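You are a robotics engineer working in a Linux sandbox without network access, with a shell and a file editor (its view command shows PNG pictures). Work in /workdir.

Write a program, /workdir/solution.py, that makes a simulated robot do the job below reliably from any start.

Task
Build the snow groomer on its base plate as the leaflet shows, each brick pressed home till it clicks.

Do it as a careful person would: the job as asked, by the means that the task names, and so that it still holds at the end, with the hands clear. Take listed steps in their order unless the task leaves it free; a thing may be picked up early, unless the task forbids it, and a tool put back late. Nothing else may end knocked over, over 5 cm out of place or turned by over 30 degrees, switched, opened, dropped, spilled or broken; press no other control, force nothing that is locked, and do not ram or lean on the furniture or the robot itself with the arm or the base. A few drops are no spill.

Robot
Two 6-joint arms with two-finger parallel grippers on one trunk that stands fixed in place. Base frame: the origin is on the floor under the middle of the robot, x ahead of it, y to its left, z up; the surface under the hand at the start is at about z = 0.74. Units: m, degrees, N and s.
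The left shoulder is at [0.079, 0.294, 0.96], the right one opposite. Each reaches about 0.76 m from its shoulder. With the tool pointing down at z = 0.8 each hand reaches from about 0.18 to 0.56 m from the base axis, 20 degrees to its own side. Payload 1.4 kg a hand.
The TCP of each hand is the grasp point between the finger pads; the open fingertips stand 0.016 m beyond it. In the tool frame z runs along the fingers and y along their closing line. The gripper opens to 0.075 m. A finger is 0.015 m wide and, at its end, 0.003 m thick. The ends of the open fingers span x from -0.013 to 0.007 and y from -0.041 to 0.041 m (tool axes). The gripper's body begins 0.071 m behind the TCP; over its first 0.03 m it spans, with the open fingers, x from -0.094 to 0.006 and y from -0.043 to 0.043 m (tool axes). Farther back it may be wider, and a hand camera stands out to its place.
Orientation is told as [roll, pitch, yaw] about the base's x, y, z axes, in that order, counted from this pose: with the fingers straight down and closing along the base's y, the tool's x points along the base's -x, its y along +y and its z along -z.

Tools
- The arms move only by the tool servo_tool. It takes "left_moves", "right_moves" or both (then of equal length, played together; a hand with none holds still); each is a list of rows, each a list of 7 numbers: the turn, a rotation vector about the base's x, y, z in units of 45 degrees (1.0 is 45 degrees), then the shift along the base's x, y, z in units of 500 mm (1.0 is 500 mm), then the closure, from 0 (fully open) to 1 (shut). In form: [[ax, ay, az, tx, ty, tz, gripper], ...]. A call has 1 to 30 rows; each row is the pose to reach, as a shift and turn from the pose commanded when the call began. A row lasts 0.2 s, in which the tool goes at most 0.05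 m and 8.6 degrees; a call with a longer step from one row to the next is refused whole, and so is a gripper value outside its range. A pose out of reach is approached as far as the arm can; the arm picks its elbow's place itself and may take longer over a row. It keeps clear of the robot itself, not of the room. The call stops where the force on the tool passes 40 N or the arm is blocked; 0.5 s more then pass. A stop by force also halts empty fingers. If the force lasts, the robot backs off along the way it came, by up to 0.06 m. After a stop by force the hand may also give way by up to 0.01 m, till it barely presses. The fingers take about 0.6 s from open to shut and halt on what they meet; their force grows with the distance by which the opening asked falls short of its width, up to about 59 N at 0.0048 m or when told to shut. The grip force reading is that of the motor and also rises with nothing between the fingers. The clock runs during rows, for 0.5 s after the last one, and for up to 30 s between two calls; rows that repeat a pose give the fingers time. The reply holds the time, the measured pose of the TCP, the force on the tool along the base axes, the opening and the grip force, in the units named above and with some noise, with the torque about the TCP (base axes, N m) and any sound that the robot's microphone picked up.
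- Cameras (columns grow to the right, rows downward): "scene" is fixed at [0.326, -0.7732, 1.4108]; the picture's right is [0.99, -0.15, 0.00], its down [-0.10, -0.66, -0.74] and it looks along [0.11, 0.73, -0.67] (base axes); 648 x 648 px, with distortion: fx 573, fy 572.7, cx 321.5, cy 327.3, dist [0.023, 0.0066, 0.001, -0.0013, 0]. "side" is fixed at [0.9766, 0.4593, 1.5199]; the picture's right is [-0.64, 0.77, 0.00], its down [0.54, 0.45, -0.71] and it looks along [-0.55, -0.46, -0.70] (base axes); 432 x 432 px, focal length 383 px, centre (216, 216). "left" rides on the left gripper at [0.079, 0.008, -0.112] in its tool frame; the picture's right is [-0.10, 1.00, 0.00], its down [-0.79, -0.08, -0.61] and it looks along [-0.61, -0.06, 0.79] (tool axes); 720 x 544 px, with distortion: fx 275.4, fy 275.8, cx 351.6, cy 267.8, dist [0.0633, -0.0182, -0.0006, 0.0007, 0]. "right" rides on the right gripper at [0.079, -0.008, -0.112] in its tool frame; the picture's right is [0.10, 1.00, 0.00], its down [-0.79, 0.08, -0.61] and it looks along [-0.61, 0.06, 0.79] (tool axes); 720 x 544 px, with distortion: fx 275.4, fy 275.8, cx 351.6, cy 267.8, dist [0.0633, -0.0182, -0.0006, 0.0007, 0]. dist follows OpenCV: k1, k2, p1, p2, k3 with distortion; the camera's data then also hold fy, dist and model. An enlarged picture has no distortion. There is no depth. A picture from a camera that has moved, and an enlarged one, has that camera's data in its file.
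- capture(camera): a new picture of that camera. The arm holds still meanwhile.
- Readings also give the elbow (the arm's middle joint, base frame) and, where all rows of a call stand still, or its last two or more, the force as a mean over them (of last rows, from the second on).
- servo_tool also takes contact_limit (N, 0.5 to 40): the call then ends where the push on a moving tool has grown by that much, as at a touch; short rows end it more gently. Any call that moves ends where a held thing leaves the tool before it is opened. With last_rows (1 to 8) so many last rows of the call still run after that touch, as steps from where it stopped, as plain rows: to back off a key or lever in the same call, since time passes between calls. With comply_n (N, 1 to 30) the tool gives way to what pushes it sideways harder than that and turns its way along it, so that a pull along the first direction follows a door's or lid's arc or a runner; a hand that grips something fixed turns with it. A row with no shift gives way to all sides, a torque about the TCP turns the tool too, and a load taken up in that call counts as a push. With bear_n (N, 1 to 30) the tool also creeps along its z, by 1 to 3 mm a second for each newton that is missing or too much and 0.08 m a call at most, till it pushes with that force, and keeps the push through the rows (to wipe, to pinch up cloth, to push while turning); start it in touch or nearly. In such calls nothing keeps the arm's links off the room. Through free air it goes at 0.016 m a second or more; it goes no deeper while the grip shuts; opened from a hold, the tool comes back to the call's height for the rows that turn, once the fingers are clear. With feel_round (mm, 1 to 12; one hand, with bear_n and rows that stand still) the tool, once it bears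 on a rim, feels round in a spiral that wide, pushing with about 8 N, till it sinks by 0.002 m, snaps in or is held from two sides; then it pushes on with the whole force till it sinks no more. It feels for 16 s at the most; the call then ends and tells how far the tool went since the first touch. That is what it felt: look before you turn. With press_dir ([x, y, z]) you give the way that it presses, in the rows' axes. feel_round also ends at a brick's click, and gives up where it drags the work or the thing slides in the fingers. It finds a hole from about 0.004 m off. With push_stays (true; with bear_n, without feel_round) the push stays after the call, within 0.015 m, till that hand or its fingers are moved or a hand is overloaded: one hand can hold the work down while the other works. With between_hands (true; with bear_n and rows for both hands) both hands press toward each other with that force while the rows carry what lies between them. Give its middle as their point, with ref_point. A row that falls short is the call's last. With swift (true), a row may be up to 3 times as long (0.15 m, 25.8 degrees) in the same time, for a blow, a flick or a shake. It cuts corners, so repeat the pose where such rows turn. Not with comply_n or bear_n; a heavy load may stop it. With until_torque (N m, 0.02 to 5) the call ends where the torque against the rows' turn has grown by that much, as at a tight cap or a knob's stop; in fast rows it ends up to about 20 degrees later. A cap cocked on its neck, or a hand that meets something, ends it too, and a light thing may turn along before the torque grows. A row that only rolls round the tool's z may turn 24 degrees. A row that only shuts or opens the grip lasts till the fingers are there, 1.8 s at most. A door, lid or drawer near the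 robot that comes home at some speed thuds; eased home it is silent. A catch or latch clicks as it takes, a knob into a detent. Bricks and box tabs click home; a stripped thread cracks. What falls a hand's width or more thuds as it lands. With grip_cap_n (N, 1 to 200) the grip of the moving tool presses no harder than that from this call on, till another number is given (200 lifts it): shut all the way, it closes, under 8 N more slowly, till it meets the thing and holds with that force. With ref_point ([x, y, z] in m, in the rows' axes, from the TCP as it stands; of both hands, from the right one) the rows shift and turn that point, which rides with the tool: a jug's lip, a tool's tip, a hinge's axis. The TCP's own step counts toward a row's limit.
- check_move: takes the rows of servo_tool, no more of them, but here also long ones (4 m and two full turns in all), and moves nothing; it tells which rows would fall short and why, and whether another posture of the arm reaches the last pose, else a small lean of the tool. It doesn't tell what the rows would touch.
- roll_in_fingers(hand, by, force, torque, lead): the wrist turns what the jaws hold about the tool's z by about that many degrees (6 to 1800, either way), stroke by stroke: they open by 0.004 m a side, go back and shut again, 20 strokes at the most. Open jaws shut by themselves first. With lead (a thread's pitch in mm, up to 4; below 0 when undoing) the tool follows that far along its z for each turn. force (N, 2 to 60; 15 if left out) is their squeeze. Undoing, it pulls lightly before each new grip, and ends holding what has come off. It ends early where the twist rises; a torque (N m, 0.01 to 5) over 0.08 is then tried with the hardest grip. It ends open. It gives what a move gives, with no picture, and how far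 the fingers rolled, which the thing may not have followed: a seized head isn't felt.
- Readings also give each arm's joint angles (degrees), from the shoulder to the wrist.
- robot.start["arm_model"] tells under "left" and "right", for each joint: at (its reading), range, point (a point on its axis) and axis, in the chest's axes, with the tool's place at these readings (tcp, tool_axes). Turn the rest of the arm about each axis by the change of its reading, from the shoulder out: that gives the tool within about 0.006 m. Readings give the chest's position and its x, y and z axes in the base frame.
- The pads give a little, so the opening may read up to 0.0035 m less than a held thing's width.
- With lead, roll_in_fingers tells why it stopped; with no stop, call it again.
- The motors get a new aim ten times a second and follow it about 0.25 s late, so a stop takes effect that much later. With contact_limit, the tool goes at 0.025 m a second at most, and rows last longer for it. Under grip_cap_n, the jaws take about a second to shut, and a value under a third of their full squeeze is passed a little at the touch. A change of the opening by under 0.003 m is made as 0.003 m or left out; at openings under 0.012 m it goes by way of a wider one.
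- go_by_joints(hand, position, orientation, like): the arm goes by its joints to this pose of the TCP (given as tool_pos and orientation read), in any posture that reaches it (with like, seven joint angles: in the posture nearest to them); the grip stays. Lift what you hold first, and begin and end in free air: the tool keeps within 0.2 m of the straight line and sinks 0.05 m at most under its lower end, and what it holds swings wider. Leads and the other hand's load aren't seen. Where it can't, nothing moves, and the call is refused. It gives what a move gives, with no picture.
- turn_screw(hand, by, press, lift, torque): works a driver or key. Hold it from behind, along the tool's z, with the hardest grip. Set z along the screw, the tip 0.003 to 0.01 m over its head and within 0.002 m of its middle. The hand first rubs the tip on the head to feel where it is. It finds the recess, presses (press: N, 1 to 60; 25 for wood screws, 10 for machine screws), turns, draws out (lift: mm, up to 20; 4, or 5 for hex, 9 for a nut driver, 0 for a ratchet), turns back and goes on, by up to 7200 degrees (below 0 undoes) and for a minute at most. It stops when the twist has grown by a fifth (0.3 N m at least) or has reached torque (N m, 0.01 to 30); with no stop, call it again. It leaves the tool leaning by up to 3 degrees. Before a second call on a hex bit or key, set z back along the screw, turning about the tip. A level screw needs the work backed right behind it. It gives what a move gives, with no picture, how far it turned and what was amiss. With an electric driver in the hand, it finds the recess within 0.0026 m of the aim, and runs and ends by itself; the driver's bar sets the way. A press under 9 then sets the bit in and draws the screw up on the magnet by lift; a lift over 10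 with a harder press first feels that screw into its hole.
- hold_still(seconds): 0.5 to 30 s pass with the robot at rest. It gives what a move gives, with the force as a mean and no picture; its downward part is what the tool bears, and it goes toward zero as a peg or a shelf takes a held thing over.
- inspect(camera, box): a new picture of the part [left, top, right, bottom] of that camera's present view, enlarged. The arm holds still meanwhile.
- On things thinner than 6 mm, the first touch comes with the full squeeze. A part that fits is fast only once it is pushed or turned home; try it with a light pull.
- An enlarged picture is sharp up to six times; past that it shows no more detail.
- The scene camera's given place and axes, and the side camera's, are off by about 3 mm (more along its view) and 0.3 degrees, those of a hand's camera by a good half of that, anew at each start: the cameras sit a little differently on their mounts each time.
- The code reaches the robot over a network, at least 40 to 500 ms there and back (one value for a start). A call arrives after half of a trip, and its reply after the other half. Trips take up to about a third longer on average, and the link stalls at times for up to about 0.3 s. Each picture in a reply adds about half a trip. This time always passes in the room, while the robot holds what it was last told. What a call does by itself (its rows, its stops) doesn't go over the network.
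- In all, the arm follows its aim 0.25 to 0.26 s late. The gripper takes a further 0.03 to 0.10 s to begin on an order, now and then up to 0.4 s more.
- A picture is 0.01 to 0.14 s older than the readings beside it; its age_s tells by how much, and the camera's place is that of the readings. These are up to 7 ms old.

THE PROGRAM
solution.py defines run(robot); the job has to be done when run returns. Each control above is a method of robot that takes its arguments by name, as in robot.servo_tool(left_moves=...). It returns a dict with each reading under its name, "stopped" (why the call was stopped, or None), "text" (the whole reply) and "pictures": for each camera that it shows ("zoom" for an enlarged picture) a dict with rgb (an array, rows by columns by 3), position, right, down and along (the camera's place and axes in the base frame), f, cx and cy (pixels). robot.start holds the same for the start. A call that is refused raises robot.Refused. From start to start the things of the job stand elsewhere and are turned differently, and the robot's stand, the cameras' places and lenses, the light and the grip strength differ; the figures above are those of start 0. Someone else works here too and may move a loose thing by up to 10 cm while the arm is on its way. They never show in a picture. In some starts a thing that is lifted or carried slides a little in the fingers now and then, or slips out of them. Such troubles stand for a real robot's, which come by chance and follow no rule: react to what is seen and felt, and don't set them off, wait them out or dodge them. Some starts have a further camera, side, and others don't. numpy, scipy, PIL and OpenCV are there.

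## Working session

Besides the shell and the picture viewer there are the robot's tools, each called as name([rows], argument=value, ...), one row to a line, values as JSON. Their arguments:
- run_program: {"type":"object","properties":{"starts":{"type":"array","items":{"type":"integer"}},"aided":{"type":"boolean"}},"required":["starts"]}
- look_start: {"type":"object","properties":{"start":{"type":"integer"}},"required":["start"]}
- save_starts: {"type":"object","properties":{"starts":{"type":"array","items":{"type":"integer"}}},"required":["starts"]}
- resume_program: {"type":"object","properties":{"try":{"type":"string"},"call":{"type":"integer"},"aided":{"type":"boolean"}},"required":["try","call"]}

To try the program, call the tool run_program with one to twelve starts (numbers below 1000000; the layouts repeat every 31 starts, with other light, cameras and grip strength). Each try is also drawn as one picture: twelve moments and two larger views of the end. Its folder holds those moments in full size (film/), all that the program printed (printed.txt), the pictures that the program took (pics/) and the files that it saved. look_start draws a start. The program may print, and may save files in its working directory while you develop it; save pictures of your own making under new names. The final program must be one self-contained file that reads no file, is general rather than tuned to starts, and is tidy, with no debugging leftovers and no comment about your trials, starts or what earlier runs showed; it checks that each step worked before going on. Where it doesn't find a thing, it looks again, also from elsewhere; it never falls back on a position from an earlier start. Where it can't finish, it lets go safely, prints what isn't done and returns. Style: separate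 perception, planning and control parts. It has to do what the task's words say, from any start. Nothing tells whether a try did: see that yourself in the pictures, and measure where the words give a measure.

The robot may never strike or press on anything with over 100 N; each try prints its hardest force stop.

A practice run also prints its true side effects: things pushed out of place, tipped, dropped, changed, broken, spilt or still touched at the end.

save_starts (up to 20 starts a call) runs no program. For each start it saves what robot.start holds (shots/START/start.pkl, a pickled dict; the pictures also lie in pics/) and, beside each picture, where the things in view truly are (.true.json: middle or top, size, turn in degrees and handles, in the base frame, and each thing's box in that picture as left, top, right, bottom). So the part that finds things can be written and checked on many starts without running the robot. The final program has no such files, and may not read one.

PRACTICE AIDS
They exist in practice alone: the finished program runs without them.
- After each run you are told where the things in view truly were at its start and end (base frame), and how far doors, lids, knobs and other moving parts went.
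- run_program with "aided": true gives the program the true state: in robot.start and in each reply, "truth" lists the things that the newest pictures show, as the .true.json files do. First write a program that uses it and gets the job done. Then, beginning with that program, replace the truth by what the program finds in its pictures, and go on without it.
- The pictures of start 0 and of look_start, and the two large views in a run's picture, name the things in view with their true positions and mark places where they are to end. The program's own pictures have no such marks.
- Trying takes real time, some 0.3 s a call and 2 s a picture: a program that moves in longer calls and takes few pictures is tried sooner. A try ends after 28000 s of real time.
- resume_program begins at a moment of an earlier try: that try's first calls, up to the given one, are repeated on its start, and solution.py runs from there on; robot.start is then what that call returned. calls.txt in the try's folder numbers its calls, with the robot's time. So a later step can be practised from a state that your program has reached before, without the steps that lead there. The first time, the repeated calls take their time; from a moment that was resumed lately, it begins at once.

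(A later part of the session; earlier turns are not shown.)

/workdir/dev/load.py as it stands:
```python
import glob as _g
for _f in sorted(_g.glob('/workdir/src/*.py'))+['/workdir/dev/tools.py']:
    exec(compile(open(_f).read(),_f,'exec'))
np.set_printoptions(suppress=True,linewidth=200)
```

```bash
cd /workdir; cat src/j_job.py; cat dev/trace.py; cat dev/show.sh dev/cmd.py dev/stats.py dev/logs.py
```

```text
# ======================================================================================
# The job
# ======================================================================================

class Job:
    PATIENCE = 16       # mishaps before it gives up

    def __init__(self, robot):
        link = Link(robot)
        self.world = World()
        self.hands = [Hand(link, name, self.world) for name in ("right", "left")]
        self.fixed = [Camera(link, name) for name in ("scene", "side") if name in robot.start["pictures"]]
        self.planner = Planner([hand.model for hand in self.hands], self.world)
        self.active = self.hands[0]
        self.given_up = 0       # clicks that are missing in spite of pressing

    def use(self, hand):
        """Gives the table to one hand, or to none."""
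        for other in self.hands:
            if other is not hand:
                other.park()
        self.active = hand or self.active
        return hand

    def calibrate(self):
        """Each hand looks at the plate from several postures, which tells where it truly is for given readings."""
        world, sightings = self.world, []

        def sight(hand, pose, wides):
            hand.go(pose, 0.06)
            wides.append(hand.look())
            found = find_plate(hand, wides[-1], world)
            if found:
                plate, view = found
                sightings.append(Sighting(hand.model, view.q, view.read, inv(view.pose) @ plate))
                world.plate = calibrate(sightings)
                world.table = world.plate[2, 3]
            return found

        views = [camera.lens for camera in self.fixed]
        for hand in self.hands:
            self.use(hand)
            wides, inward = [], -np.sign(hand.model.base[1])
            if not any(sight(hand, stance(hand.model, inward * azimuth, radius, 0.3, 25), wides)
                       for azimuth, radius in ((0, 0.22), (20, 0.3), (35, 0.36), (-15, 0.36))):
                raise Mishap(f"the {hand} finds no base plate")
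            for pose in calibration_poses(hand.model, world.plate, 5):
                sight(hand, pose, wides)
            hand.model.tips = find_fingertips(wides, hand.model.mount, hand.opening)
            world.plate = calibrate(sightings)
            hand.model.leeway = np.array([0.03, 0.03, 0.01, 0.02, 0.02, 0.2])
            self.look_round(hand, stance(hand.model, 0, 0.22, 0.32, 22), own_side=True)
            views += map(hand.placed, wides)
        if scatter(sightings, world.plate) > 0.005:
            raise Mishap("the sightings of the base plate don't agree")
        return views

    def compare_shades(self, views):
        """Glare and shadows mislead in any one view, so black, grey and white are told apart over many."""
        for view in views:
            for brick, shade in shades_in(view, self.world.lookalikes(), self.world.table).items():
                brick.shades.append(shade)
        self.world.name_by_shade()

    def look_round(self, camera, pose=None, own_side=False):
        """Brings the world up to date with what one camera sees."""
        world = self.world
        self.use(None if pose is None else camera)
        if pose is not None:
            camera.go(pose, 0.04)
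        wide = camera.look()
        colours = Colours(wide, world.table)
        world.mat.add(wide, colours, world.table)
        if world.plate_lost:
            found = find_plate(camera, wide, world)
            if not found:
                return
            world.plate, world.plate_lost, self.planner.site = world.level(found[0]), False, None
        world.loose[:] = [brick for brick in world.loose if not is_gone(wide, colours, brick.shape, brick.pose)]
        finds = find_bricks(camera, wide, colours, world, lambda spot: not own_side or spot[1] * camera.model.base[1] > -0.005)
        world.add(finds)

    def take_stock(self):
        """Looks from one place after another till the plate and all bricks that are still needed are found."""
        hands = sorted(self.hands, key=lambda hand: hand is not self.active)
        places = [(hand, stance(hand.model, 0, 0.22, 0.32, 22)) for hand in hands] + [(camera, None) for camera in self.fixed]
        places += [(hand, stance(hand.model, -np.sign(hand.model.base[1]) * azimuth, radius, height, tilt))
                   for radius, height, tilt in ((0.38, 0.24, 35), (0.24, 0.18, 5), (0.48, 0.16, 40))
                   for hand in hands for azimuth in (25, -5, -30)]
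        for camera, pose in places:
            self.look_round(camera, pose)
            if not self.world.plate_lost and not self.world.missing():
                return

    def seek_dropped(self):
        """Looks for a brick that got away near where it last was."""
        world, hand = self.world, self.active
        brick = world.dropped.pop()
        hand.set_opening(OPEN)
        hand.rise(0.03)
        view = hand.look(apply(brick.pose, box_points((-0.07, -0.07, -0.04), (0.07, 0.07, 0))), 200)
        for find in find_strays(view, brick.shape, brick.pose, world):
            if world.bears(brick.shape, find.pose):
                world.place(brick, find.pose)
                world.loose.append(brick)
                return

    def hand_for(self, hold):
        return self.use(next(hand for hand in self.hands if hand.model is hold.arm))

    def carry_out(self, step):
        hand = self.hand_for(step.hold)
        if step.brick is None:
            hand.drag(step.hold.grasp, step.goal)
            return
        hand.pick(step.brick, step.hold.grasp)
        if step.seat:
            Insertion(hand, step.seat, step.goal).run()
        else:
            self.put(hand, step.goal)

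    def put(self, hand, goal):
        try:
            hand.put(goal)
        except Mishap:
            if hand.load:
                self.planner.bad_spots = np.r_[self.planner.bad_spots, [goal[:3, 3]]]
            raise

    def set_aside(self, hand):
        load = hand.load
        grasp = replace(load.grasp, pose=inv(load.held), approach=inv(load.held))
        load.brick.pose = self.world.level(hand.pose @ load.held)
        step = self.planner.set_aside(load.brick, Hold(0, hand.model, grasp))
        if not step:
            raise Mishap(f"there is no room for the {load.brick.shape}")
        self.put(self.use(hand), step.goal)

    def press_home(self):
        """Presses on the newest brick and, if one has come loose, on the others too, till no click is missing."""
        built, link = self.world.built, self.active.link
        for seat in built[::-1] if link.pops or self.given_up else built[-1:]:
            for hold in self.planner.tamps(seat):
                if self.active.unclicked > 0:
                    self.hand_for(hold).tamp(hold.grasp)
            if self.active.unclicked > self.given_up and seat is built[-1]:
                self.active.check_seat(seat)
        self.given_up = max(self.active.unclicked, 0)

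    def look_closer(self):
        """Makes sure of where the bricks for the next seat are; from afar they may seem out of reach."""
        for brick in [b for b in self.world.loose if b.shape is self.world.to_build()[0].shape]:
            hand = min(self.hands, key=lambda hand: np.linalg.norm(brick.pose[:2, 3] - hand.model.base))
            x, y = brick.pose[:2, 3] - hand.model.base
            self.use(hand).set_opening(OPEN)
            hand.go(stance(hand.model, np.degrees(np.arctan2(y, x)), np.clip(np.hypot(x, y) - 0.12, 0.25, 0.58), 0.11, 40))
            hand.locate_brick(brick, brick.pose, 0.02)

    def recover(self, doubt):
        """Frees the hands and makes sure of where things are."""
        world = self.world
        if world.plate_lost:
            self.take_stock()
        for hand in self.hands:
            if hand.load:
                self.set_aside(hand)
        while world.dropped:
            self.seek_dropped()
        if doubt or any(seat.shape in world.missing() for seat in world.to_build()[:1]):
            self.take_stock()

    def plan(self):
        step = self.planner.next_step()
        if step is None:
            self.look_closer()
            step = self.planner.next_step()
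        if step is None:
            self.world.loose[:] = [brick for brick in self.world.loose if not brick.astray]
        return step

    def build(self):
        world, doubt, mishaps, dead_ends = self.world, False, 0, 0
        for _ in range(150):
            step = None
            try:
                self.recover(doubt)
                doubt = False
                self.given_up = min(self.given_up, max(self.active.unclicked, 0))
                if self.active.unclicked > (self.given_up if world.to_build() else 0):
                    self.press_home()
                if not world.to_build():
                    return
                step = self.plan()
                dead_ends = dead_ends + 1 if step is None else 0
                if step is None:
                    raise Mishap("no way on is seen")
                self.carry_out(step)
            except Mishap as mishap:
                print(mishap)
                doubt, mishaps = not isinstance(mishap, OutOfReach), mishaps + 1
                if step:
                    self.planner.shun(step)
                if mishaps > self.PATIENCE or dead_ends > 1:
                    return

    def prepare(self):
        for _ in range(3):
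            try:
                views = self.calibrate()
                if self.world.missing():
                    self.take_stock()
                self.compare_shades(views)
                return True
            except Mishap as mishap:
                print(mishap)
        return False

    def finish(self):
        """Frees the hands, takes them away and tells what isn't done."""
        for hand in self.hands:
            try:
                if hand.load:
                    hand.lower(raised(hand.pose, self.world.table - (hand.pose @ hand.load.held)[2, 3]), 0)
                    hand.put_down()
                hand.park()
            except Mishap as mishap:
                print(mishap)
        for seat in self.world.to_build():
            print(f"not done: the {seat.shape} of step {seat.step}")
        if self.active.unclicked > 0:
            print(f"not done: {self.active.unclicked} of the bricks on the plate didn't click")

    def run(self):
        if self.prepare():
            self.build()
        self.finish()


def run(robot):
    Job(robot).run()


# ---- dev-only tracing (appended to the solution in practice builds)
import pickle, time, traceback, resource
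TRACE = open('trace.txt', 'w') if __name__ != 'offline' else None
LOG = []
def say(*a):
    print('[%d]' % (len(LOG) - 1), *a, file=TRACE, flush=True)
def fmt(T, n=1): return ' '.join('%.*f' % (n, x) for x in np.r_[T[:3, 3] * 1e3, np.degrees(rotvec(T))])
def tilt_name(g): return '%d/%d%s%s' % (round(np.degrees(np.arcsin(np.clip(-g.pose[2, 0], -1, 1)))), round(g.width * 1e3), 't' * g.touch, 'k' * (not np.allclose(g.pose, g.approach)))
def wrap_method(cls, name, before=None, after=None):
    old = getattr(cls, name) if cls else globals()[name]
    def new(*a, **k):
        if before: before(*a, **k)
        r = old(*a, **k)
        if after: after(r, *a, **k)
        return r
    if cls: setattr(cls, name, new)
    else: globals()[name] = new
def _strip(r): return {k: ({c: {x: y for x, y in p.items() if x != 'rgb'} for c, p in v.items()} if k == 'pictures' else v) for k, v in r.items()}
def _logged(r, self, name, **a):
    LOG.append((name, a, _strip(r)))
    if len(LOG) % 100 == 0: pickle.dump(LOG, open('log.pkl', 'wb'))
    extra = [x[:110] for x in r['text'].split('\n') if not x.startswith(('left_', 'right_', 'chest', 'time_s', 'right joints', 'left joints', 'taken', 'stops so far', 'stopped in')) and 'has an f, cx' not in x]
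    if extra or r['stopped']: say('      ~', {k: v for k, v in a.items() if 'moves' not in k and k != 'press_dir'}, (r['stopped'] or '').split('hand): ')[-1].split('; the comm')[0].replace('the force on the tool changed by as much as was asked', 'contact'), *extra)
wrap_method(Link, '__init__', after=lambda r, self, robot: LOG.append(('start', {}, _strip(robot.start))))
wrap_method(Link, 'call', after=_logged)
wrap_method(Job, 'carry_out', before=lambda self, s: say('STEP', 'drag' if s.brick is None else ('BUILD ' if s.seat else 'relay ') + s.brick.shape.name, [h.name for h in self.hands if h.model is s.hold.arm][0], tilt_name(s.hold.grasp), 'cost %.1f' % s.cost, 'from', np.round((s.brick.pose if s.brick else self.world.plate)[:2, 3], 3), 'to', np.round(s.goal[:2, 3], 3), 't=%.0f' % self.hands[0].link.readings['time_s']))
wrap_method(None, 'fit_near', after=lambda r, view, shape, pose, span, others: say('   near %.2f' % r[1], fmt(inv(pose) @ r[0])))
wrap_method(None, 'fit_held', after=lambda r, view, shape, held, sure: say('   held %.2f' % r[1], fmt(inv(held) @ r[0])))
_sc = [0]
wrap_method(None, 'fit_model', after=lambda r, view, parts, poses, others=(), span=.006: (_sc.__setitem__(0, r[1]), (span > .004 or r[1] < .6) and say('   model %.2f' % r[1], fmt(inv(poses[0]) @ r[0]))))
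wrap_method(Insertion, 'measure', after=lambda r, self, span=0: say('   E' + 'w' * (span > .004) + 't' * bool(self.touching), fmt(r), '| off %.2f' % (1e3 * self.offset(r)), 'sc %.2f %.2f' % (self.load.score, _sc[0]), 'F', *self.hand.force))
wrap_method(Insertion, 'rub', before=lambda self, depth, beyond: say('   rub d%.1f miss %.1f' % (depth * 1e3, self.amiss()[0] * 1e3), 'out', *self.axes()[0][:2].round(2), 'by', *np.degrees(self.amiss()[1]).round(1), 'plate', fmt(self.target)[:13]))
wrap_method(Hand, 'ease', after=lambda r, self, point: say('   ease', 'F', *self.force, 'T', *self.reading('wrist_torque')))
wrap_method(Hand, 'straddle', after=lambda r, self, pose, grasp, locate: say('   straddled', *((self.pose - r @ grasp.approach)[:3, 3] * 1e3).round(1), 'F', *self.force))
CASES = []
def _keep(kind, view, **k):
    w = _J[0].world
    CASES.append(dict(kind=kind, i=len(LOG) - 1, pose=view.pose, tool=view.tool, blockers=view.blockers, plate=w.plate, table=w.table, built=[LEAFLET.index(s) for s in w.built], loose=[(b.shape.name, b.pose) for b in w.loose], **k))
_J = []
wrap_method(Job, '__init__', after=lambda r, self, robot: _J.append(self))
wrap_method(Arm, 'press', after=lambda r, self, force, point: say('   press %.0f' % force, 'F', *self.force, 'T', *self.reading('wrist_torque')))
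wrap_method(Hand, 'take', after=lambda r, self, pose, grasp, locate: say('   shut %.1f' % (self.opening * 1e3), fmt(inv(grasp.pose) @ inv(r))))
wrap_method(Hand, 'tamp', before=lambda self, poke: say('TAMP', self.name, (poke.pose[:3, 3] * 1e3).round(), tilt_name(poke)), after=lambda r, self, poke: say('   short', self.unclicked))
wrap_method(None, 'elsewhere', after=lambda r, view, shape, pose, others: say('   seat', shape, r is not None and fmt(inv(pose) @ r)))
wrap_method(None, 'scatter', after=lambda r, *a: say('   scatter %.1f' % (r * 1e3)))
wrap_method(None, 'find_strays', after=lambda r, view, shape, last, world: say('STRAY', shape, [('%.2f' % x.score, fmt(inv(last) @ x.pose), world.bears(shape, x.pose)) for x in r[:4]]))
wrap_method(Job, 'finish', after=lambda r, self: say('FINISH built', len(self.world.built), 'home', self.active.link.bricks_home, 't=%.0f' % self.active.link.readings['time_s'], 'plate', fmt(self.world.plate)))
wrap_method(Insertion, 'run', after=lambda r, self: say('   DONE short', len(self.world.built) - self.hand.link.bricks_home, 'q', np.degrees(self.hand.q).round()))
wrap_method(World, 'add', after=lambda r, self, finds: say('   found', ', '.join('%s %.2f/%.1f' % (f.shape.name.replace(' brick', ''), f.score, f.shade) for f in finds), '| missing', len(self.missing())))
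wrap_method(Job, 'calibrate', after=lambda r, self: [say('CAL', h.name, np.degrees(h.model.values[:9]).round(1).tolist(), (h.model.values[9:] * 1e3).round(1).tolist(), 'tips', h.model.tips is not None, 'table %.4f' % self.world.table) for h in self.hands])
wrap_method(Job, 'compare_shades', after=lambda r, self, views: [say('SHADE', b.shape.colour, b.pose[:2, 3].round(2), '%.2f' % np.median(b.shades), *np.sort(b.shades).round(1)) for b in self.world.lookalikes()])
wrap_method(Mishap, '__init__', before=lambda self, *a: say('MISHAP', *a))
wrap_method(None, 'fit_held', after=lambda r, view, shape, held, sure: _keep('held', view, shape=shape.name, held=held, sure=sure, fit=r[0], score=r[1]))
wrap_method(None, 'elsewhere', after=lambda r, view, shape, pose, others: _keep('seat', view, shape=shape.name, at=pose, others=[(s.name, p) for s, p in others], fit=r, mask=np.packbits(view.hand_mask)))
wrap_method(None, 'find_strays', after=lambda r, view, shape, last, world: _keep('stray', view, shape=shape.name, at=last, mask=np.packbits(view.hand_mask)))
class _Abort(BaseException): pass
def _watch(r, self, name, **a):
    if len(LOG) > 1500: raise _Abort
wrap_method(Link, 'call', after=_watch)
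_run = run
def run(robot):
    t = time.process_time()
    try:
        _run(robot)
    except _Abort:
        say('ABORTED')
    except Exception:
        say(traceback.format_exc()); raise
    finally:
        say('END cpu %.0f' % (time.process_time() - t), 'MB', resource.getrusage(0).ru_maxrss // 1000)
        pickle.dump(LOG, open('log.pkl', 'wb'))
        pickle.dump(CASES, open('cases.pkl', 'wb'))
#!/bin/bash
# usage: show.sh RUN_START [from [to]]  -- compact trace
f=$(ls -d /workdir/runs/$1*)/trace.txt
awk -F'[][]' -v a=${2:-0} -v b=${3:-99999} '$2+0>=a && $2+0<=b' $f | grep -v "${SKIP:-held 0.[6-9]\|model 0.[6-9]\|near 0.[6-9]}" | sed "s/  */ /g; s/~ {.bear_n[^}]*}/~/; s/it sank and bears again, or is held from two sides/SANK/; s/ T -\?[0-9][^d]*dt/ dt/; s/the \(left\|right\) tool went since the first touch/went/; s/ | off/ off/; s/ sc / s /" | cut -c1-${W:-130}
# track the commanded pose through a log; print command - read
exec(open('/workdir/dev/load.py').read()); exec(open('/workdir/dev/logs.py').read())
import sys
L=load_log(sys.argv[1]);a,b=int(sys.argv[2]),int(sys.argv[3]);C={h:read_pose(L[0][2],h) for h in('left','right')}
for i,(n,k,r) in enumerate(L):
    if n!='servo_tool': continue
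    h='left' if 'left_moves' in k else 'right';T=read_pose(r,h);row=np.array(k[h+'_moves'][-1])
    C[h]=displaced(C[h],np.r_[row[3:6]*.5,np.radians(row[:3]*45)]);tag=''
    if r['stopped'] or 'out of reach' in r['text'] or 'bear_n' in k: C[h]=T;tag='RESET '+('bear' if 'bear_n' in k else 'stop' if r['stopped'] else 'reach')
    base=np.array([.06,.3 if h=='left' else -.3]);e=unit(np.r_[T[:2,3]-base,0]);B=np.array([e,np.cross(UP,e),UP]);d=displacement(T,C[h])
    if a<=i<=b: print(i,h[0],'lead',*('%5.1f'%x for x in B@d[:3]*1e3),*('%4.1f'%x for x in np.degrees(B@d[3:])),'| F',*('%5.1f'%x for x in B@r[h+'_contact_force']),*('%5.2f'%x for x in B@r[h+'_wrist_torque']),tag,str(r.get('heard',''))[:20])
# per-brick summary: rubs per landing, p = press without success, (n)* = click at that force, T = tamp, P = pop, S = force stop
import sys,glob,re
for f in sorted(glob.glob('/workdir/runs/%s*/trace.txt'%sys.argv[1])):
    out=[];cur=None;pend='';n=0
    for l in open(f):
        if 'STEP' in l or 'FINISH' in l or 'ABORT' in l:
            if cur is not None: out.append(cur+(str(n) if n else ''))
            m=re.search(r'STEP BUILD (\w+) (\S+) (\w+).* (left|right) (\S+)',l);cur=m and '%s%s%s%s%s:'%(m[1][:2],m[2][:3],m[3][0],m[4][0].upper(),m[5].split('/')[0]);n=0
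        if cur is None: continue
        if ' rub ' in l: n+=1
        if ' ~ ' in l: pend+='*'*l.count('click')+'P'*l.count('pop')+'S'*('passed its limit' in l)
        m=re.search(r'press (\d+) F',l)
        if m:
            if n: cur+=' %d'%n;n=0
            if pend: cur+='(%s)%s'%(m[1],pend);pend=''
        if ' ease ' in l and pend: cur+='(e)'+pend;pend=''
        if 'TAMP' in l: cur+=' T'
        if 'MISHAP' in l: cur+=(' %d'%n if n else '')+'!';n=0
    print(f.split('/')[-2][4:],' | '.join(out))
# offline helpers (exec after load.py)
import os,json,glob
def load_log(run): 
    run=glob.glob('/workdir/runs/%s*'%run)[0] if not os.path.isdir(run) else run
    L=pickle.load(open(run+'/log.pkl','rb'));load_log.run=run
    return L
def with_pics(L,i):
    r=dict(L[i][2]);r['pictures']={c:dict(p,rgb=cv2.imread(pic_path(L,i,c))[:,:,::-1].copy()) for c,p in r.get('pictures',{}).items()}
    return r
def pic_path(L,i,c='zoom'):
    if i==0: return '%s/pics/000_%s.png'%(load_log.run,c)
    files=sorted((f for f in glob.glob(load_log.run+'/pics/*.png') if '/000_' not in f),key=lambda f:int(os.path.basename(f).split('_')[0]))
    return files[sum(bool(x[2].get('pictures')) for x in L[1:i])]
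def read_pose(r,n): return frame(r[n+'_tool_pos'],Rotation.from_euler('xyz',r[n+'_orientation'],degrees=True).as_matrix()@TOOL_DOWN)
class Replay:
    class Refused(Exception): pass
    class End(BaseException): pass
    def __init__(s,run,stop=None):
        s.L=load_log(run);s.i=0;s.start=with_pics(s.L,0);s.stop=stop or len(s.L)-1
    def __getattr__(s,name):
        def f(**k):
            if s.i>=s.stop: raise s.End()
            s.i+=1
            assert s.L[s.i][0]==name,(s.i,s.L[s.i][0],name)
            return with_pics(s.L,s.i)
        return f
```

```bash
cd /workdir; python dev/stats.py 030; ls runs | tail -12; du -sh runs; df -h . | tail -1
```

```text
start132 gr2x4bR20: 1(30)* | ye2x4sR0: 1(30)* | bl2x2sR0: 1(18)* | bl2x2sR0: 1(18)* | bl2x4bR0: 1(30)* | bl2x4bR0: 1(30)* | ye1x2bR0: 1(18)* | ye1x2bR0: 8 4(30)* | re2x6bR20: 1(30)* | re2x6bR0: 1(30)* | wh2x4bR0: 1(30)* | re2x4pR0: 1(30)* | re2x4sR20: 1(30)* | grroubR0: 1(18)* | orroubR0: 1(18)*
start133 gr2x4bL20: 17(30)* | ye2x4sR10: 9 T(18)* | bl2x2sR0: 1 T(46)S T(46)S | bl2x2sR-10: 24! | bl2x2sR0: 1(18)* | bl2x4bR0: 8(30)* | bl2x4bR0: 1(18)* | ye1x2bR0: 1(e)*P T(18)*(46)S T(46)S T(46)S T(46)S T(46)S T(46)S T(46)S T(46)S T(46)S T(46)S T(46)S T(46)S T(46)S T(46)S T(46)S T(46)S T(46)S T(46)S T(46)S T(46)S T(46)S T(46)S T(46)S T(46)S | ye1x2bR0: 1(18)* | re2x6bR0: 1(30)* | re2x6bR0: 1(30)* | wh2x4bR0: 1(18)* | re2x4pR0: 3(30)* | re2x4sR0: 3(36)*P(e)* | grroubR0: 1(18)*(e)P T(18)*(46)S T(46)S T(46)S T(46)S T(46)S T(46)S T(46)S T(46)S T(46)S T(46)S T(46)S T(46)S T(46)S T(46)S T(46)S T(46)S T(46)S T(46)S T(46)S T(46)S T(46)S T(46)S T(46)S | orroubR20: 1(18)* T(46)S T(46)S T
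start134 gr2x4bL10: 24! | gr2x4bL0: 24! | gr2x4bL0: 1(36)* | ye2x4sL0: 1(30)* | bl2x2sL0: 4(18)* | bl2x2sL0: 12(18)* | bl2x4bL-10: 1(30)* | bl2x4bL0: 4(36)* | ye1x2bL0: 1(18)* | ye1x2bL0: 1(18)* | re2x6bL0: 1 T(30)* | re2x6bL0: 9(30)* | wh2x4bL0: 24! | wh2x4bL0: 1(18)* | re2x4pL0: 1(36)* | re2x4sL0: 1(30)* | grroubL0: 9(18)* | orroubL0: 1(18)*(e)P T(e)*
start135 gr2x4bL10: 4(e)*1 | ye2x4sR10: 1(30)* | bl2x2sR20: 24! | bl2x2sL0: 1(18)* | bl2x2sL0: 1(18)* | bl2x4bL0: 1(30)* | bl2x4bL0: 3(30)* | ye1x2bL0: 1(18)* | ye1x2bL20: 24! | ye1x2bL0: 1(18)* | re2x6bL10: 1(36)* | re2x6bL10: 2(30)* | wh2x4bL0: 1(30)* | re2x4pL-10: 1(30)* | re2x4sL20: 4 1(18)* | grroubL0: 1(18)* T(e)P* | orroubL0: 7(18)*
start136 gr2x4bR0: 1(30)* | ye2x4sR0: 18(30)* | bl2x2sR0: 9(30)* | bl2x2sR0: 1(18)* | bl2x4bR10: 24! | bl2x4bR0: 24! | bl2x4bR-10: 2(30)* | bl2x4bR10: 24! | bl2x4bR-10: 24! | bl2x4bR0: 24! | bl2x4bR-10: 1(30)* | ye1x2bR-10: 1(18)* | ye1x2bR0: 16 8! | ye1x2bR0: 24! | ye1x2bR10: 8 16! | ye1x2bR-10: 1(18)* | re2x6bR0: 1(18)* | re2x6bR0: 1(30)* | wh2x4bR0: 4 1(30)* | re2x4pR0: 2 T(46)S T(30)* | re2x4sR0: 9(30)* | grroubR-10: 1(18)*
start137 gr2x4bR20: 6(30)* | ye2x4sL0: 4(30)* | bl2x2sR0: 2(18)* | bl2x2sR0: 3(18)* | bl2x4bL20: 1(18)* | bl2x4bR0: 1(30)* | ye1x2bR0: 20(18)* | ye1x2bL10: 24! | ye1x2bR0: 1(18)*(e)P T(e)* | re2x6bR10: 1(30)* | re2x6bL-10: 7(30)* | wh2x4bL20: 1(18)* | re2x4pR0: 1(30)* | re2x4sR20: 1(36)* | grroubR0: 12 1(18)* | orroubL20: 1(18)*(e)P T(18)*
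start138 gr2x4bL0: 7(36)* | ye2x4sR0: 24! | ye2x4sR0: 1(30)* | bl2x2sR0: 1(18)* | bl2x2sR10: 24! | bl2x2sR0: 3(18)* | bl2x4bR0: 9(30)* | bl2x4bL10: 1(18)* | ye1x2bL20: 1(18)* | ye1x2bL20: 24! | ye1x2bR0: 1(18)*(e)*PP T(e)* | re2x6bL20: 1(30)* | re2x6bL0: 1(18)* | wh2x4bL-10: 6(30)* | re2x4pR0: 11(30)* | re2x4sR0: 24! | re2x4sR10: 24! | re2x4sR0: 9(18)* | grroubL10: 24! | grroubR0: 20 4! | grroubL10: 9(18)* | orroubL-10: 1(18)*
start139 gr2x4bR10: 2(30)* | ye2x4sR0: 1(30)* | bl2x2sR0: 1(36)* | bl2x2sR0: 3(18)* | bl2x4bR0: 1(30)* | bl2x4bR0: 1(30)* | ye1x2bR0: 1(18)* | ye1x2bR0: 9(18)* | re2x6bR0: 24! | re2x6bR10: 1(30)* | re2x6bR0:! | re2x6bR-10: 9(30)* | wh2x4bR0: 24! | wh2x4bR0: 24! | wh2x4bR0: 5(18)* | re2x4pR10: 24! | re2x4pR0: 24! | re2x4pR0: 24! | re2x4pR10: 24! | re2x4pR-10: 24! | re2x4pR-10: 1(30)* | re2x4sR0: 1(30)* | grroubR0: 1(18)* | orroubR0:1
029_start1
029_start3
029_start4
029_start5
030_start132
030_start133
030_start134
030_start135
030_start136
030_start137
030_start138
030_start139
7.0G	runs
/dev/vda        252G  8.8G   73G  11% /
```

```bash
cd /workdir; grep -n "STEP\|MISHAP" runs/030_start139/trace.txt | cut -c1-130 | sed -n 14,60p
```

```text
170:[313] STEP BUILD yellow 1x2 brick right 0/32 cost 0.0 from [ 0.426 -0.027] to [ 0.024 -0.032] t=543
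186:[337] STEP relay yellow 1x2 brick left 0/32 cost 3.4 from [0.411 0.286] to [0.33 0.13] t=579
192:[353] STEP BUILD yellow 1x2 brick right 0/32 cost 0.0 from [0.33  0.131] to [0.024 0.032] t=606
232:[404] STEP BUILD red 2x6 brick right 0/32 cost 0.8 from [ 0.39 -0.63] to [0. 0.] t=701
308:[496] MISHAP the red 2x6 brick doesn't go onto its studs
311:[505] STEP BUILD red 2x6 brick right 10/32 cost 0.8 from [ 0.37  -0.429] to [0. 0.] t=927
329:[532] STEP relay red 2x6 brick left 0/32 cost 5.5 from [0.564 0.233] to [0.39 0.07] t=972
335:[551] STEP BUILD red 2x6 brick right 0/25t cost 2.0 from [0.39 0.07] to [-0.032  0.   ] t=1011
352:[586] MISHAP the right hand doesn't get its fingertips down beside the studs
354:[588] STEP BUILD red 2x6 brick right -10/25t cost 2.6 from [0.39  0.076] to [-0.032  0.   ] t=1047
399:[649] STEP relay white 2x4 brick left 20/32 cost 3.7 from [0.55 0.06] to [0.45 0.01] t=1156
406:[668] STEP BUILD white 2x4 brick right 0/32 cost 0.2 from [0.45  0.011] to [0. 0.] t=1188
478:[754] MISHAP the white 2x4 brick doesn't go onto its studs
481:[763] STEP BUILD white 2x4 brick right 0/32 cost 0.3 from [ 0.37 -0.41] to [0. 0.] t=1412
552:[846] MISHAP the white 2x4 brick doesn't go onto its studs
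555:[856] STEP BUILD white 2x4 brick right 0/64 cost 0.7 from [ 0.37  -0.411] to [0. 0.] t=1629
579:[888] STEP BUILD red 2x4 plate right 10/32 cost 1.1 from [ 0.518 -0.096] to [0. 0.] t=1689
652:[974] MISHAP the red 2x4 plate doesn't go onto its studs
655:[984] STEP BUILD red 2x4 plate right 0/32 cost 0.5 from [ 0.49  -0.089] to [0. 0.] t=1910
731:[1078] MISHAP the red 2x4 plate doesn't go onto its studs
734:[1088] STEP BUILD red 2x4 plate right 0/32 cost 0.5 from [ 0.49  -0.071] to [0. 0.] t=2142
804:[1170] MISHAP the red 2x4 plate doesn't go onto its studs
807:[1180] STEP BUILD red 2x4 plate right 10/32 cost 1.1 from [ 0.489 -0.068] to [0. 0.] t=2368
882:[1271] MISHAP the red 2x4 plate doesn't go onto its studs
885:[1281] STEP BUILD red 2x4 plate right -10/32 cost 1.1 from [ 0.489 -0.071] to [0. 0.] t=2598
962:[1377] MISHAP the red 2x4 plate doesn't go onto its studs
965:[1386] STEP BUILD red 2x4 plate right -10/32 cost 1.1 from [ 0.49 -0.07] to [0. 0.] t=2830
984:[1416] STEP relay red 2x4 slope right 0/64 cost 4.4 from [ 0.488 -0.385] to [ 0.49 -0.41] t=2874
990:[1431] STEP BUILD red 2x4 slope right 0/64 cost 0.8 from [ 0.49 -0.41] to [-0.032  0.   ] t=2904
1008:[1459] STEP BUILD grey round brick right 0/16 cost 1.0 from [ 0.313 -0.115] to [-0.024 -0.024] t=2953
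1024:[1482] STEP BUILD orange round brick right 0/32 cost 0.0 from [ 0.384 -0.119] to [0. 0.] t=2991
```

```bash
cd /workdir; dev/show.sh 030_start139 888 975; python dev/cmd.py 030_start139 898 935
```

```text
[888] DONE short 0 q [ 7. 48. 68. 67. 91. 9.]
[888] STEP BUILD red 2x4 plate right 10/32 cost 1.1 from [ 0.518 -0.096] to [0. 0.] t=1689
[894] shut 30.7 -1.3 0.0 0.2 0.0 -0.3 0.1
[899] Ew -1.1 -0.2 20.6 0.1 -0.1 -0.5 off 1.34 s 0.79 0.74 F 2.6 0.1 -0.1
[901] E -1.5 -0.1 11.1 -0.1 0.3 -0.1 off 1.53 s 0.79 0.71 F -0.7 0.8 0.8
[903] E -1.1 0.0 7.1 -0.1 0.3 -0.1 off 1.18 s 0.79 0.71 F 0.0 -0.2 1.8
[903] rub d1.8 miss 0.5 out -0.99 -0.15 by -0.0 -0.0 0.0 plate 465.2 -243.0 
[905] Et -0.8 0.0 4.1 -0.3 0.5 0.1 off 0.86 s 0.79 0.71 F -3.5 0.2 4.5
[905] rub d1.1 miss 0.3 out -0.99 -0.15 by 0.0 -0.0 -0.0 plate 465.5 -243.5 
[907] Et -0.9 0.0 4.1 -0.5 0.4 0.1 off 0.91 s 0.79 0.73 F -4.0 0.5 3.3
[907] rub d0.4 miss 0.3 out -0.99 -0.15 by 0.0 -0.0 -0.0 plate 465.5 -243.9 
[909] Et -1.0 0.4 4.1 -0.6 0.4 0.3 off 1.19 s 0.79 0.72 F -4.3 0.4 2.6
[909] rub d-0.3 miss -0.1 out -0.99 -0.15 by 0.0 -0.0 -0.0 plate 465.5 -244.0 
[911] Et -2.7 0.5 4.2 -0.6 0.7 0.3 off 2.82 s 0.79 0.71 F -2.9 -0.3 1.2
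[911] rub d-1.0 miss -0.5 out -0.99 -0.15 by 0.0 -0.0 -0.0 plate 465.3 -243.1 
[913] Et -3.1 0.5 4.2 -0.6 0.9 0.3 off 3.30 s 0.79 0.71 F -2.6 -0.7 1.7
[913] rub d-1.0 miss -0.6 out -0.99 -0.15 by 0.0 -0.0 -0.0 plate 465.3 -241.9 
[915] Et -2.9 -0.5 4.1 -0.5 0.7 0.3 off 3.11 s 0.79 0.71 F -4.4 -0.9 -0.2
[915] rub d-1.7 miss 0.8 out -0.99 -0.15 by 0.0 -0.0 -0.0 plate 465.3 -241.8 
[917] Et -3.0 -0.5 5.4 -0.5 0.7 0.3 off 3.15 s 0.79 0.71 F -4.0 -1.1 0.1
[917] rub d-0.8 miss 0.7 out -0.99 -0.15 by 0.0 -0.0 -0.0 plate 465.5 -243.4 
[919] Et -3.4 0.8 4.1 -0.5 0.7 0.4 off 3.63 s 0.79 0.73 F -3.2 -0.5 0.0
[921] Ewt -2.5 1.0 8.0 -0.4 0.3 0.4 off 2.89 s 0.79 0.74 F -0.5 0.0 -0.6
[922] Et -2.9 1.0 8.3 -0.4 0.3 0.4 off 3.27 s 0.79 0.71 F -0.5 0.0 -0.6
[923] E -3.0 1.1 8.4 -0.4 0.4 0.4 off 3.39 s 0.79 0.71 F -0.5 0.0 -0.6
[925] E -0.1 1.6 7.6 -0.3 0.0 0.4 off 1.71 s 0.79 0.72 F 3.3 1.5 -0.7
[927] E -0.1 1.6 7.6 -0.3 0.0 0.4 off 1.71 s 0.79 0.71 F 1.8 -0.3 -0.8
[929] E -0.4 1.4 7.9 -0.4 0.1 0.3 off 1.52 s 0.79 0.71 F -0.3 -0.1 -1.0
[931] E -1.3 0.2 8.7 -0.4 0.2 0.3 off 1.43 s 0.79 0.71 F -2.7 -0.6 -0.9
[931] rub d1.8 miss 0.2 out -0.99 -0.15 by 0.0 -0.0 -0.0 plate 465.4 -241.8 
[933] Et -2.1 -0.3 4.7 -0.5 0.7 0.3 off 2.29 s 0.79 0.71 F -2.7 -0.8 0.3
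[933] rub d2.7 miss 0.4 out -0.99 -0.15 by 0.0 -0.0 -0.0 plate 465.4 -241.8 
[935] Et -2.9 -0.4 4.2 -0.5 0.8 0.3 off 3.11 s 0.79 0.71 F -3.8 -0.3 0.2
[935] rub d2.0 miss 0.4 out -0.99 -0.15 by 0.0 -0.0 -0.0 plate 465.3 -242.6 
[937] Et -2.3 -0.1 4.1 -0.4 0.7 0.4 off 2.53 s 0.79 0.71 F -2.9 -0.6 -0.1
[937] rub d2.0 miss 0.1 out -0.99 -0.15 by 0.0 -0.0 -0.0 plate 465.4 -242.7 
[939] Et -2.1 0.9 4.3 -0.4 0.6 0.3 off 2.41 s 0.79 0.71 F -0.7 0.4 1.9
[939] rub d1.3 miss -0.9 out -0.99 -0.15 by 0.0 -0.0 -0.0 plate 465.9 -243.6 
[941] Et -2.0 1.0 4.7 -0.4 0.6 0.3 off 2.37 s 0.79 0.71 F -2.4 -0.9 0.2
[941] rub d2.2 miss -1.0 out -0.99 -0.15 by 0.0 -0.0 -0.0 plate 465.3 -242.1 
[943] Et -2.0 -0.1 4.1 -0.3 0.7 0.4 off 2.16 s 0.79 0.71 F -3.3 -1.4 1.1
[943] rub d1.5 miss 0.4 out -0.99 -0.15 by 0.0 -0.0 -0.0 plate 465.4 -241.7 
[945] Et -2.8 -0.6 4.9 -0.3 0.7 0.3 off 2.98 s 0.79 0.71 F -1.5 -0.6 -0.5
[945] rub d2.4 miss 0.8 out -0.99 -0.15 by 0.0 -0.0 -0.0 plate 465.4 -242.8 
[947] Et -2.7 0.3 4.1 -0.3 0.8 0.3 off 2.83 s 0.79 0.71 F -3.3 0.7 0.3
[949] Ewt -0.8 0.7 8.3 -0.2 0.2 0.3 off 1.17 s 0.79 0.74 F 0.1 0.9 -1.6
[950] Et -1.2 0.8 8.5 -0.2 0.2 0.3 off 1.56 s 0.79 0.70 F 0.1 0.9 -1.6
[951] E -1.4 0.8 8.7 -0.2 0.3 0.3 off 1.72 s 0.79 0.71 F 0.1 0.9 -1.6
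[953] E -1.4 0.8 8.8 -0.2 0.3 0.3 off 1.75 s 0.79 0.70 F 1.3 -0.9 0.3
[953] rub d1.8 miss -0.4 out -0.99 -0.15 by 0.0 -0.0 -0.0 plate 465.3 -242.7 
[955] Et -2.2 0.7 4.1 -0.3 0.7 0.3 off 2.38 s 0.79 0.71 F -3.2 0.3 -0.2
[955] rub d1.8 miss -0.6 out -0.99 -0.15 by 0.0 -0.0 -0.0 plate 465.2 -242.5 
[957] Et -1.5 0.3 4.7 -0.3 0.7 0.3 off 1.68 s 0.79 0.71 F -3.4 0.3 -0.5
[957] rub d2.7 miss 0.1 out -0.99 -0.15 by 0.0 -0.0 -0.0 plate 465.1 -241.8 
[959] Et -1.2 0.3 4.1 -0.3 0.6 0.3 off 1.42 s 0.79 0.72 F -4.4 -1.0 0.5
[959] rub d2.7 miss 0.3 out -0.99 -0.15 by 0.0 -0.0 -0.0 plate 465.3 -242.2 
[961] Et -2.4 0.2 4.1 -0.3 0.9 0.3 off 2.58 s 0.79 0.72 F -3.6 -1.1 -0.1
[961] rub d2.0 miss -0.1 out -0.99 -0.15 by 0.0 -0.0 -0.0 plate 465.5 -243.7 
[963] Et -2.4 0.3 4.7 -0.3 0.7 0.3 off 2.59 s 0.79 0.71 F -2.3 -0.3 0.5
[963] rub d2.9 miss -0.2 out -0.99 -0.15 by 0.0 -0.0 -0.0 plate 465.2 -242.3 
[965] Et -2.0 0.0 4.1 -0.2 0.9 0.3 off 2.10 s 0.79 0.70 F -2.5 -0.9 0.3
[965] rub d2.2 miss 0.2 out -0.99 -0.15 by 0.0 -0.0 -0.0 plate 465.1 -241.4 
[967] Et -2.1 -0.1 4.1 -0.2 0.7 0.3 off 2.19 s 0.79 0.71 F -4.2 -0.6 0.7
[967] rub d2.2 miss 0.3 out -0.99 -0.15 by 0.0 -0.0 -0.0 plate 465.3 -242.8 
[969] Et -1.7 0.1 4.1 -0.3 0.7 0.4 off 1.84 s 0.79 0.72 F -3.2 -0.7 1.5
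[972] Ewt -1.9 0.5 10.9 -0.3 0.5 0.3 off 2.05 s 0.79 0.74 F -0.3 -0.7 -1.9
[973] Et -2.3 0.6 11.1 -0.3 0.6 0.3 off 2.46 s 0.79 0.70 F -0.3 -0.7 -1.9
[974] MISHAP the red 2x4 plate doesn't go onto its studs
898 r lead   0.0  -0.2   3.1  0.8 -0.4  0.2 | F   2.6  -0.2  -0.1 -0.03  0.01  0.00  
900 r lead   0.6   0.3   0.2  0.9 -0.2  0.3 | F  -0.6   0.9   0.8 -0.03  0.00 -0.03  
902 r lead   0.3  -0.4   0.1  0.9 -0.2  0.3 | F  -0.0  -0.2   1.8  0.01  0.02 -0.02  
904 r lead   0.4  -0.6  -1.0  0.8 -0.1  0.2 | F  -3.4   0.7   4.5  0.10 -0.00 -0.01  
906 r lead   0.5  -1.0  -0.4  0.6 -0.1  0.2 | F  -3.9   1.0   3.3  0.01 -0.05 -0.01  
908 r lead   0.6  -1.6   0.2  0.5 -0.0 -0.0 | F  -4.2   1.0   2.6 -0.08  0.02 -0.01  
910 r lead  -0.9  -1.0   0.6  0.5  0.2 -0.1 | F  -2.9   0.1   1.2 -0.00 -0.03 -0.01  
912 r lead  -1.2  -0.4   1.3  0.5  0.3 -0.3 | F  -2.7  -0.3   1.7  0.02 -0.03  0.05  
914 r lead  -1.3  -0.2   1.4  0.6  0.2 -0.4 | F  -4.5  -0.3  -0.2 -0.02 -0.04 -0.01  
916 r lead  -1.3  -0.5   1.0  0.6  0.2 -0.1 | F  -4.1  -0.6   0.1  0.04 -0.05  0.02  
918 r lead  -1.2  -0.6   1.3  0.6  0.2 -0.1 | F  -3.2  -0.1   0.0 -0.04 -0.05  0.01  
920 r lead  -0.7  -0.7   3.7  0.6 -0.2 -0.1 | F  -0.5   0.1  -0.6  0.00 -0.04  0.01  
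924 r lead   0.0  -0.3   3.3  0.6 -0.4 -0.1 | F   3.5   1.1  -0.7 -0.01  0.03  0.00  
926 r lead   0.5   0.2   3.2  0.6 -0.4 -0.2 | F   1.7  -0.5  -0.8 -0.02  0.02  0.03  
928 r lead   0.7  -0.1   3.1  0.6 -0.4 -0.4 | F  -0.3  -0.1  -1.0  0.03  0.02  0.00  
930 r lead  -0.4  -0.1   2.0  0.6 -0.2 -0.3 | F  -2.8  -0.2  -0.9 -0.03  0.01  0.01  
932 r lead  -0.6  -0.2   1.1  0.6  0.2 -0.3 | F  -2.8  -0.4   0.3  0.00 -0.04 -0.02  
934 r lead  -1.4  -0.4   1.0  0.6  0.3 -0.1 | F  -3.8   0.2   0.2  0.03 -0.05  0.00  
```

```bash
cd /workdir; cat src/a_geometry.py | sed -n 1,178p; cat src/e_calib.py | sed -n 1,75p
```

```text
"""Builds the snow groomer of the leaflet on its base plate."""
import functools
import itertools
from dataclasses import dataclass, field, replace

import cv2
import numpy as np
from scipy.optimize import least_squares, linear_sum_assignment
from scipy.spatial import ConvexHull
from scipy.spatial.transform import Rotation

# ======================================================================================
# Geometry
# ======================================================================================

UP = np.array([0.0, 0.0, 1.0])
NO_POINTS = np.zeros((0, 3))
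TOOL_DOWN = np.diag([-1.0, 1.0, -1.0])


def unit(v):
    return v / np.maximum(np.linalg.norm(v, axis=-1, keepdims=True), 1e-12)


def outward(azimuth):
    return np.stack([np.cos(azimuth), np.sin(azimuth), 0 * azimuth], -1)


def wrap(angle, period=2 * np.pi):
    return (angle + period / 2) % period - period / 2


def frame(position=(0, 0, 0), rotation=None):
    pose = np.eye(4)
    pose[:3, 3] = position
    if rotation is not None:
        pose[:3, :3] = rotation
    return pose


def turn(vector):
    return cv2.Rodrigues(np.asarray(vector, float))[0]


def rotvec(rotation):
    return Rotation.from_matrix(rotation[:3, :3]).as_rotvec()


def twist(v):
    """The pose with shift v[:3] and rotation vector v[3:6]."""
    return frame(v[:3], turn(v[3:6]))


def twists(rows):
    poses = np.tile(np.eye(4), (len(rows), 1, 1))
    poses[:, :3, :3], poses[:, :3, 3] = Rotation.from_rotvec(rows[:, 3:]).as_matrix(), rows[:, :3]
    return poses


def untwist(pose):
    return np.r_[pose[:3, 3], rotvec(pose)]


def upright(x, y, z, yaw):
    return frame((x, y, z), turn(UP * yaw))


def yaw_of(pose):
    return np.arctan2(pose[1, 0] - pose[0, 1], pose[0, 0] + pose[1, 1])


def tilt_of(pose):
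    return np.arccos(np.clip(pose[2, 2], -1, 1))


def inv(pose):
    return frame(-pose[:3, :3].T @ pose[:3, 3], pose[:3, :3].T)


def apply(pose, points):
    return np.asarray(points) @ pose[:3, :3].T + pose[:3, 3]


def shifted(pose, shift):
    """One pose or a stack of them, moved along the base's axes."""
    moved = np.array(pose, float)
    moved[..., :3, 3] += shift
    return moved


def raised(pose, height):
    return shifted(pose, UP * height)


def displacement(a, b):
    """The shift and the turn, in the base's axes, that take the first pose to the second."""
    return np.r_[(b - a)[:3, 3], rotvec(b[:3, :3] @ a[:3, :3].T)]


def displaced(pose, by):
    return frame(pose[:3, 3] + by[:3], turn(by[3:]) @ pose[:3, :3])


def between(a, b, share):
    return displaced(a, share * displacement(a, b))


def slid(rest, pose):
    """The pose as far as sliding and turning on the level of `rest` account for it."""
    moved = inv(rest) @ pose
    return rest @ upright(*moved[:2, 3], 0, yaw_of(moved))


def tool_rotation(heading, tilt):
    """The fingers close across the heading and point along it by the tilt; the camera is behind them."""
    return turn(UP * heading) @ turn([0, -tilt, 0]) @ TOOL_DOWN


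def gap(a, b):
    """Distance and angle between two poses."""
    return np.linalg.norm(displacement(a, b).reshape(2, 3), axis=1)


class Kinematics:
    """One arm's joints, from the arm model in the start readings. Angles are in radians."""

    def __init__(self, model, chest):
        used = [i for i, axis in enumerate(model["axis"]) if np.any(axis)]
        self.used = used
        self.at = np.radians(model["at"])[used]
        self.low, self.high = np.radians(model["range"])[used].T
        self.points = np.array(model["point"])[used] + chest
        self.axes = unit(np.array(model["axis"], float)[used])
        left, _, right = np.linalg.svd(np.array(model["tool_axes"]).T)
        self.tool = frame(np.array(model["tcp"]) + chest, left @ right)
        base, shoulder, elbow, wrist, roll = self.points[:5]
        self.base = base[:2]
        self.shoulder = np.array([np.linalg.norm(shoulder[:2] - base[:2]), shoulder[2]])
        self.upper, self.fore = np.linalg.norm(elbow - shoulder), np.linalg.norm(wrist - elbow)
        centre = roll + self.axes[4] * ((wrist - roll) @ self.axes[4])
        self.drop = np.linalg.norm(centre - wrist)
        self.centre = apply(inv(self.tool), centre)
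        self.signs = np.array([self.axes[0, 2], 1, 1, 1,
                               np.sign(self.axes[4, :2] @ (shoulder - base)[:2]),
                               np.sign(self.axes[5] @ self.tool[:3, 2])])
        self.zero = np.zeros(6)
        self.zero = self.at - self.inverse(self.tool)

    def forward(self, q):
        pose = np.eye(4)
        for point, axis, angle in zip(self.points, self.axes, q - self.at):
            rotation = turn(axis * angle)
            pose = pose @ frame(point - rotation @ point, rotation)
        return pose @ self.tool

    def torques(self, q, wrench):
        """The joint torques with which the tool exerts this force and this torque about the TCP."""
        pose = self.forward(q)
        return np.array([displacement(pose, self.forward(q + step)) for step in 1e-5 * np.eye(6)]) @ wrench / 1e-5

    def inverse(self, pose):
        """Joint angles (elbow up) for one pose or a stack of them; NaN where out of reach."""
        x, z = pose[..., :3, 0], pose[..., :3, 2]
        centre = pose[..., :3, :3] @ self.centre + pose[..., :3, 3]
        out = centre[..., :2] - self.base
        azimuth = np.arctan2(out[..., 1], out[..., 0])
        radial = outward(azimuth)
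        normal = np.cross(UP, radial)
        pitch = np.arctan2((z * radial).sum(-1), z[..., 2]) % (2 * np.pi)
        roll = np.arcsin(np.clip((z * normal).sum(-1), -1, 1))
        back = unit(np.cross(normal, z))
        spin = np.arctan2((np.cross(back, x) * z).sum(-1), (back * x).sum(-1))
        r = np.linalg.norm(out, axis=-1) - self.drop * np.sin(pitch) - self.shoulder[0]
        h = centre[..., 2] - self.drop * np.cos(pitch) - self.shoulder[1]
        cosine = (r * r + h * h - self.upper ** 2 - self.fore ** 2) / (2 * self.upper * self.fore)
        bend = np.arccos(np.where(abs(cosine) <= 1, cosine, np.nan))
        lean = np.arctan2(r, h) - np.arctan2(self.fore * np.sin(bend), self.upper + self.fore * np.cos(bend))
        return np.stack([azimuth, lean, bend, pitch - lean - bend, roll, spin], -1) * self.signs + self.zero


# ======================================================================================
# Perception: where the hands truly are
# ======================================================================================

class ArmModel:
    """How a hand and its camera differ from the motor readings.

    The values are the joints' offsets, their sag, the camera's mount, and the TCP's error in a middle posture.
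    The last is small, since the readings are zeroed there."""

    USUAL = np.r_[np.radians([0, -0.2, 0.6, 0, 0, 0, 0.6, 0, 0.7]), np.zeros(9)]
    SPREAD = np.r_[np.radians([0.6, 0.4, 0.6, 3.5, 2.5, 2.5, 0.3, 0.5, 0.4]), [0.002] * 3, [0.003] * 3, [0.0015] * 3]
    STRAIGHT = np.radians(12)       # the least bend of the elbow

    def __init__(self, kinematics, mount):
        self.kinematics, self.mount, self.base = kinematics, mount, kinematics.base
        self.middle = kinematics.inverse(frame((self.base[0] + 0.35, self.base[1], TABLE + 0.15), TOOL_DOWN))
        self.adopt(self.USUAL)
        self.leeway = np.array([0.05, 0.05, 0.03, 0.1, 0.1, 0.2])
        self.tips = None        # the middle between the fingertips in the camera's frame

    def adopt(self, values):
        self.values, forward = values, self.kinematics.forward
        self.shift = values[15:] - (forward(self.middle + self.offsets(self.middle)) - forward(self.middle))[:3, 3]
        self.true_mount = self.mount @ twist(values[9:15])

    def offsets(self, q):
        """True joint angles less read ones."""
        upper, fore, hand = np.moveaxis(np.sin(np.cumsum((q - self.kinematics.zero)[..., 1:4], -1)), -1, 0)
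        sag = np.stack([0 * hand, upper + 0.6 * fore - 1.2, fore - 0.9, hand, 0 * hand, 0 * hand], -1)
        return self.values[:6] + sag * np.r_[0, self.values[6:9], 0, 0]

    def shift_at(self, azimuth, bend):
        """It is the joints that make the shift, so it differs toward a stretched elbow."""
        out, link, half = outward(azimuth), self.kinematics.upper, np.maximum(bend, self.STRAIGHT) / 2
        along = out @ self.shift
        made = 2 * link * (np.cos(half - along / (2 * link * np.sin(half))) - np.cos(half))
        return self.shift + out * (made - along)[..., None]

    def forward(self, q):
        """The true pose of the tool at these readings."""
        q = q + self.offsets(q)
        azimuth, _, bend = (q - self.kinematics.zero)[:3]
        return shifted(self.kinematics.forward(q), self.shift_at(azimuth, bend))

    def correction(self, q):
        """Takes the read tool pose at these joint angles to the true one."""
        return self.forward(q) @ inv(self.kinematics.forward(q))

    def solve(self, pose):
        """For a true pose or a stack of them: the readings, the true joint angles and the bend left in the elbow."""
        kinematics = self.kinematics
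        true = kinematics.inverse(pose)
        azimuth, _, bend = np.moveaxis((true - kinematics.zero)[..., :3], -1, 0)
        left = np.sqrt(np.maximum(bend ** 2 + 8 * (outward(azimuth) @ self.shift) / kinematics.upper, 0))
        q = kinematics.inverse(shifted(pose, -self.shift_at(azimuth, (bend + left) / 2)))
        return q - self.offsets(q - self.offsets(q)), true, np.minimum(bend, left)

    def joints(self, pose):
        """The readings that go with a true pose or a stack of them; NaN where out of reach."""
        return self.solve(pose)[0]

    def margin(self, pose):
        """How far, in degrees, the pose is from a joint's end or a stretched elbow."""
        read, true, bend = self.solve(pose)
        room = np.minimum(np.minimum(read, true) - self.kinematics.low, self.kinematics.high - np.maximum(read, true))
        return np.nan_to_num(np.degrees(np.minimum(room.min(-1), bend - self.STRAIGHT)), nan=-90.0)


def finger_corner(view, guess):
    """The pixel of a finger's corner, or None unless it stands out as a dark wedge against plain ground."""
    grey = cv2.getRectSubPix(view.rgb.mean(2).astype(np.float32), (41, 41), tuple(guess))
    patch = cv2.resize(grey, None, fx=5, fy=5, interpolation=cv2.INTER_CUBIC)
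```

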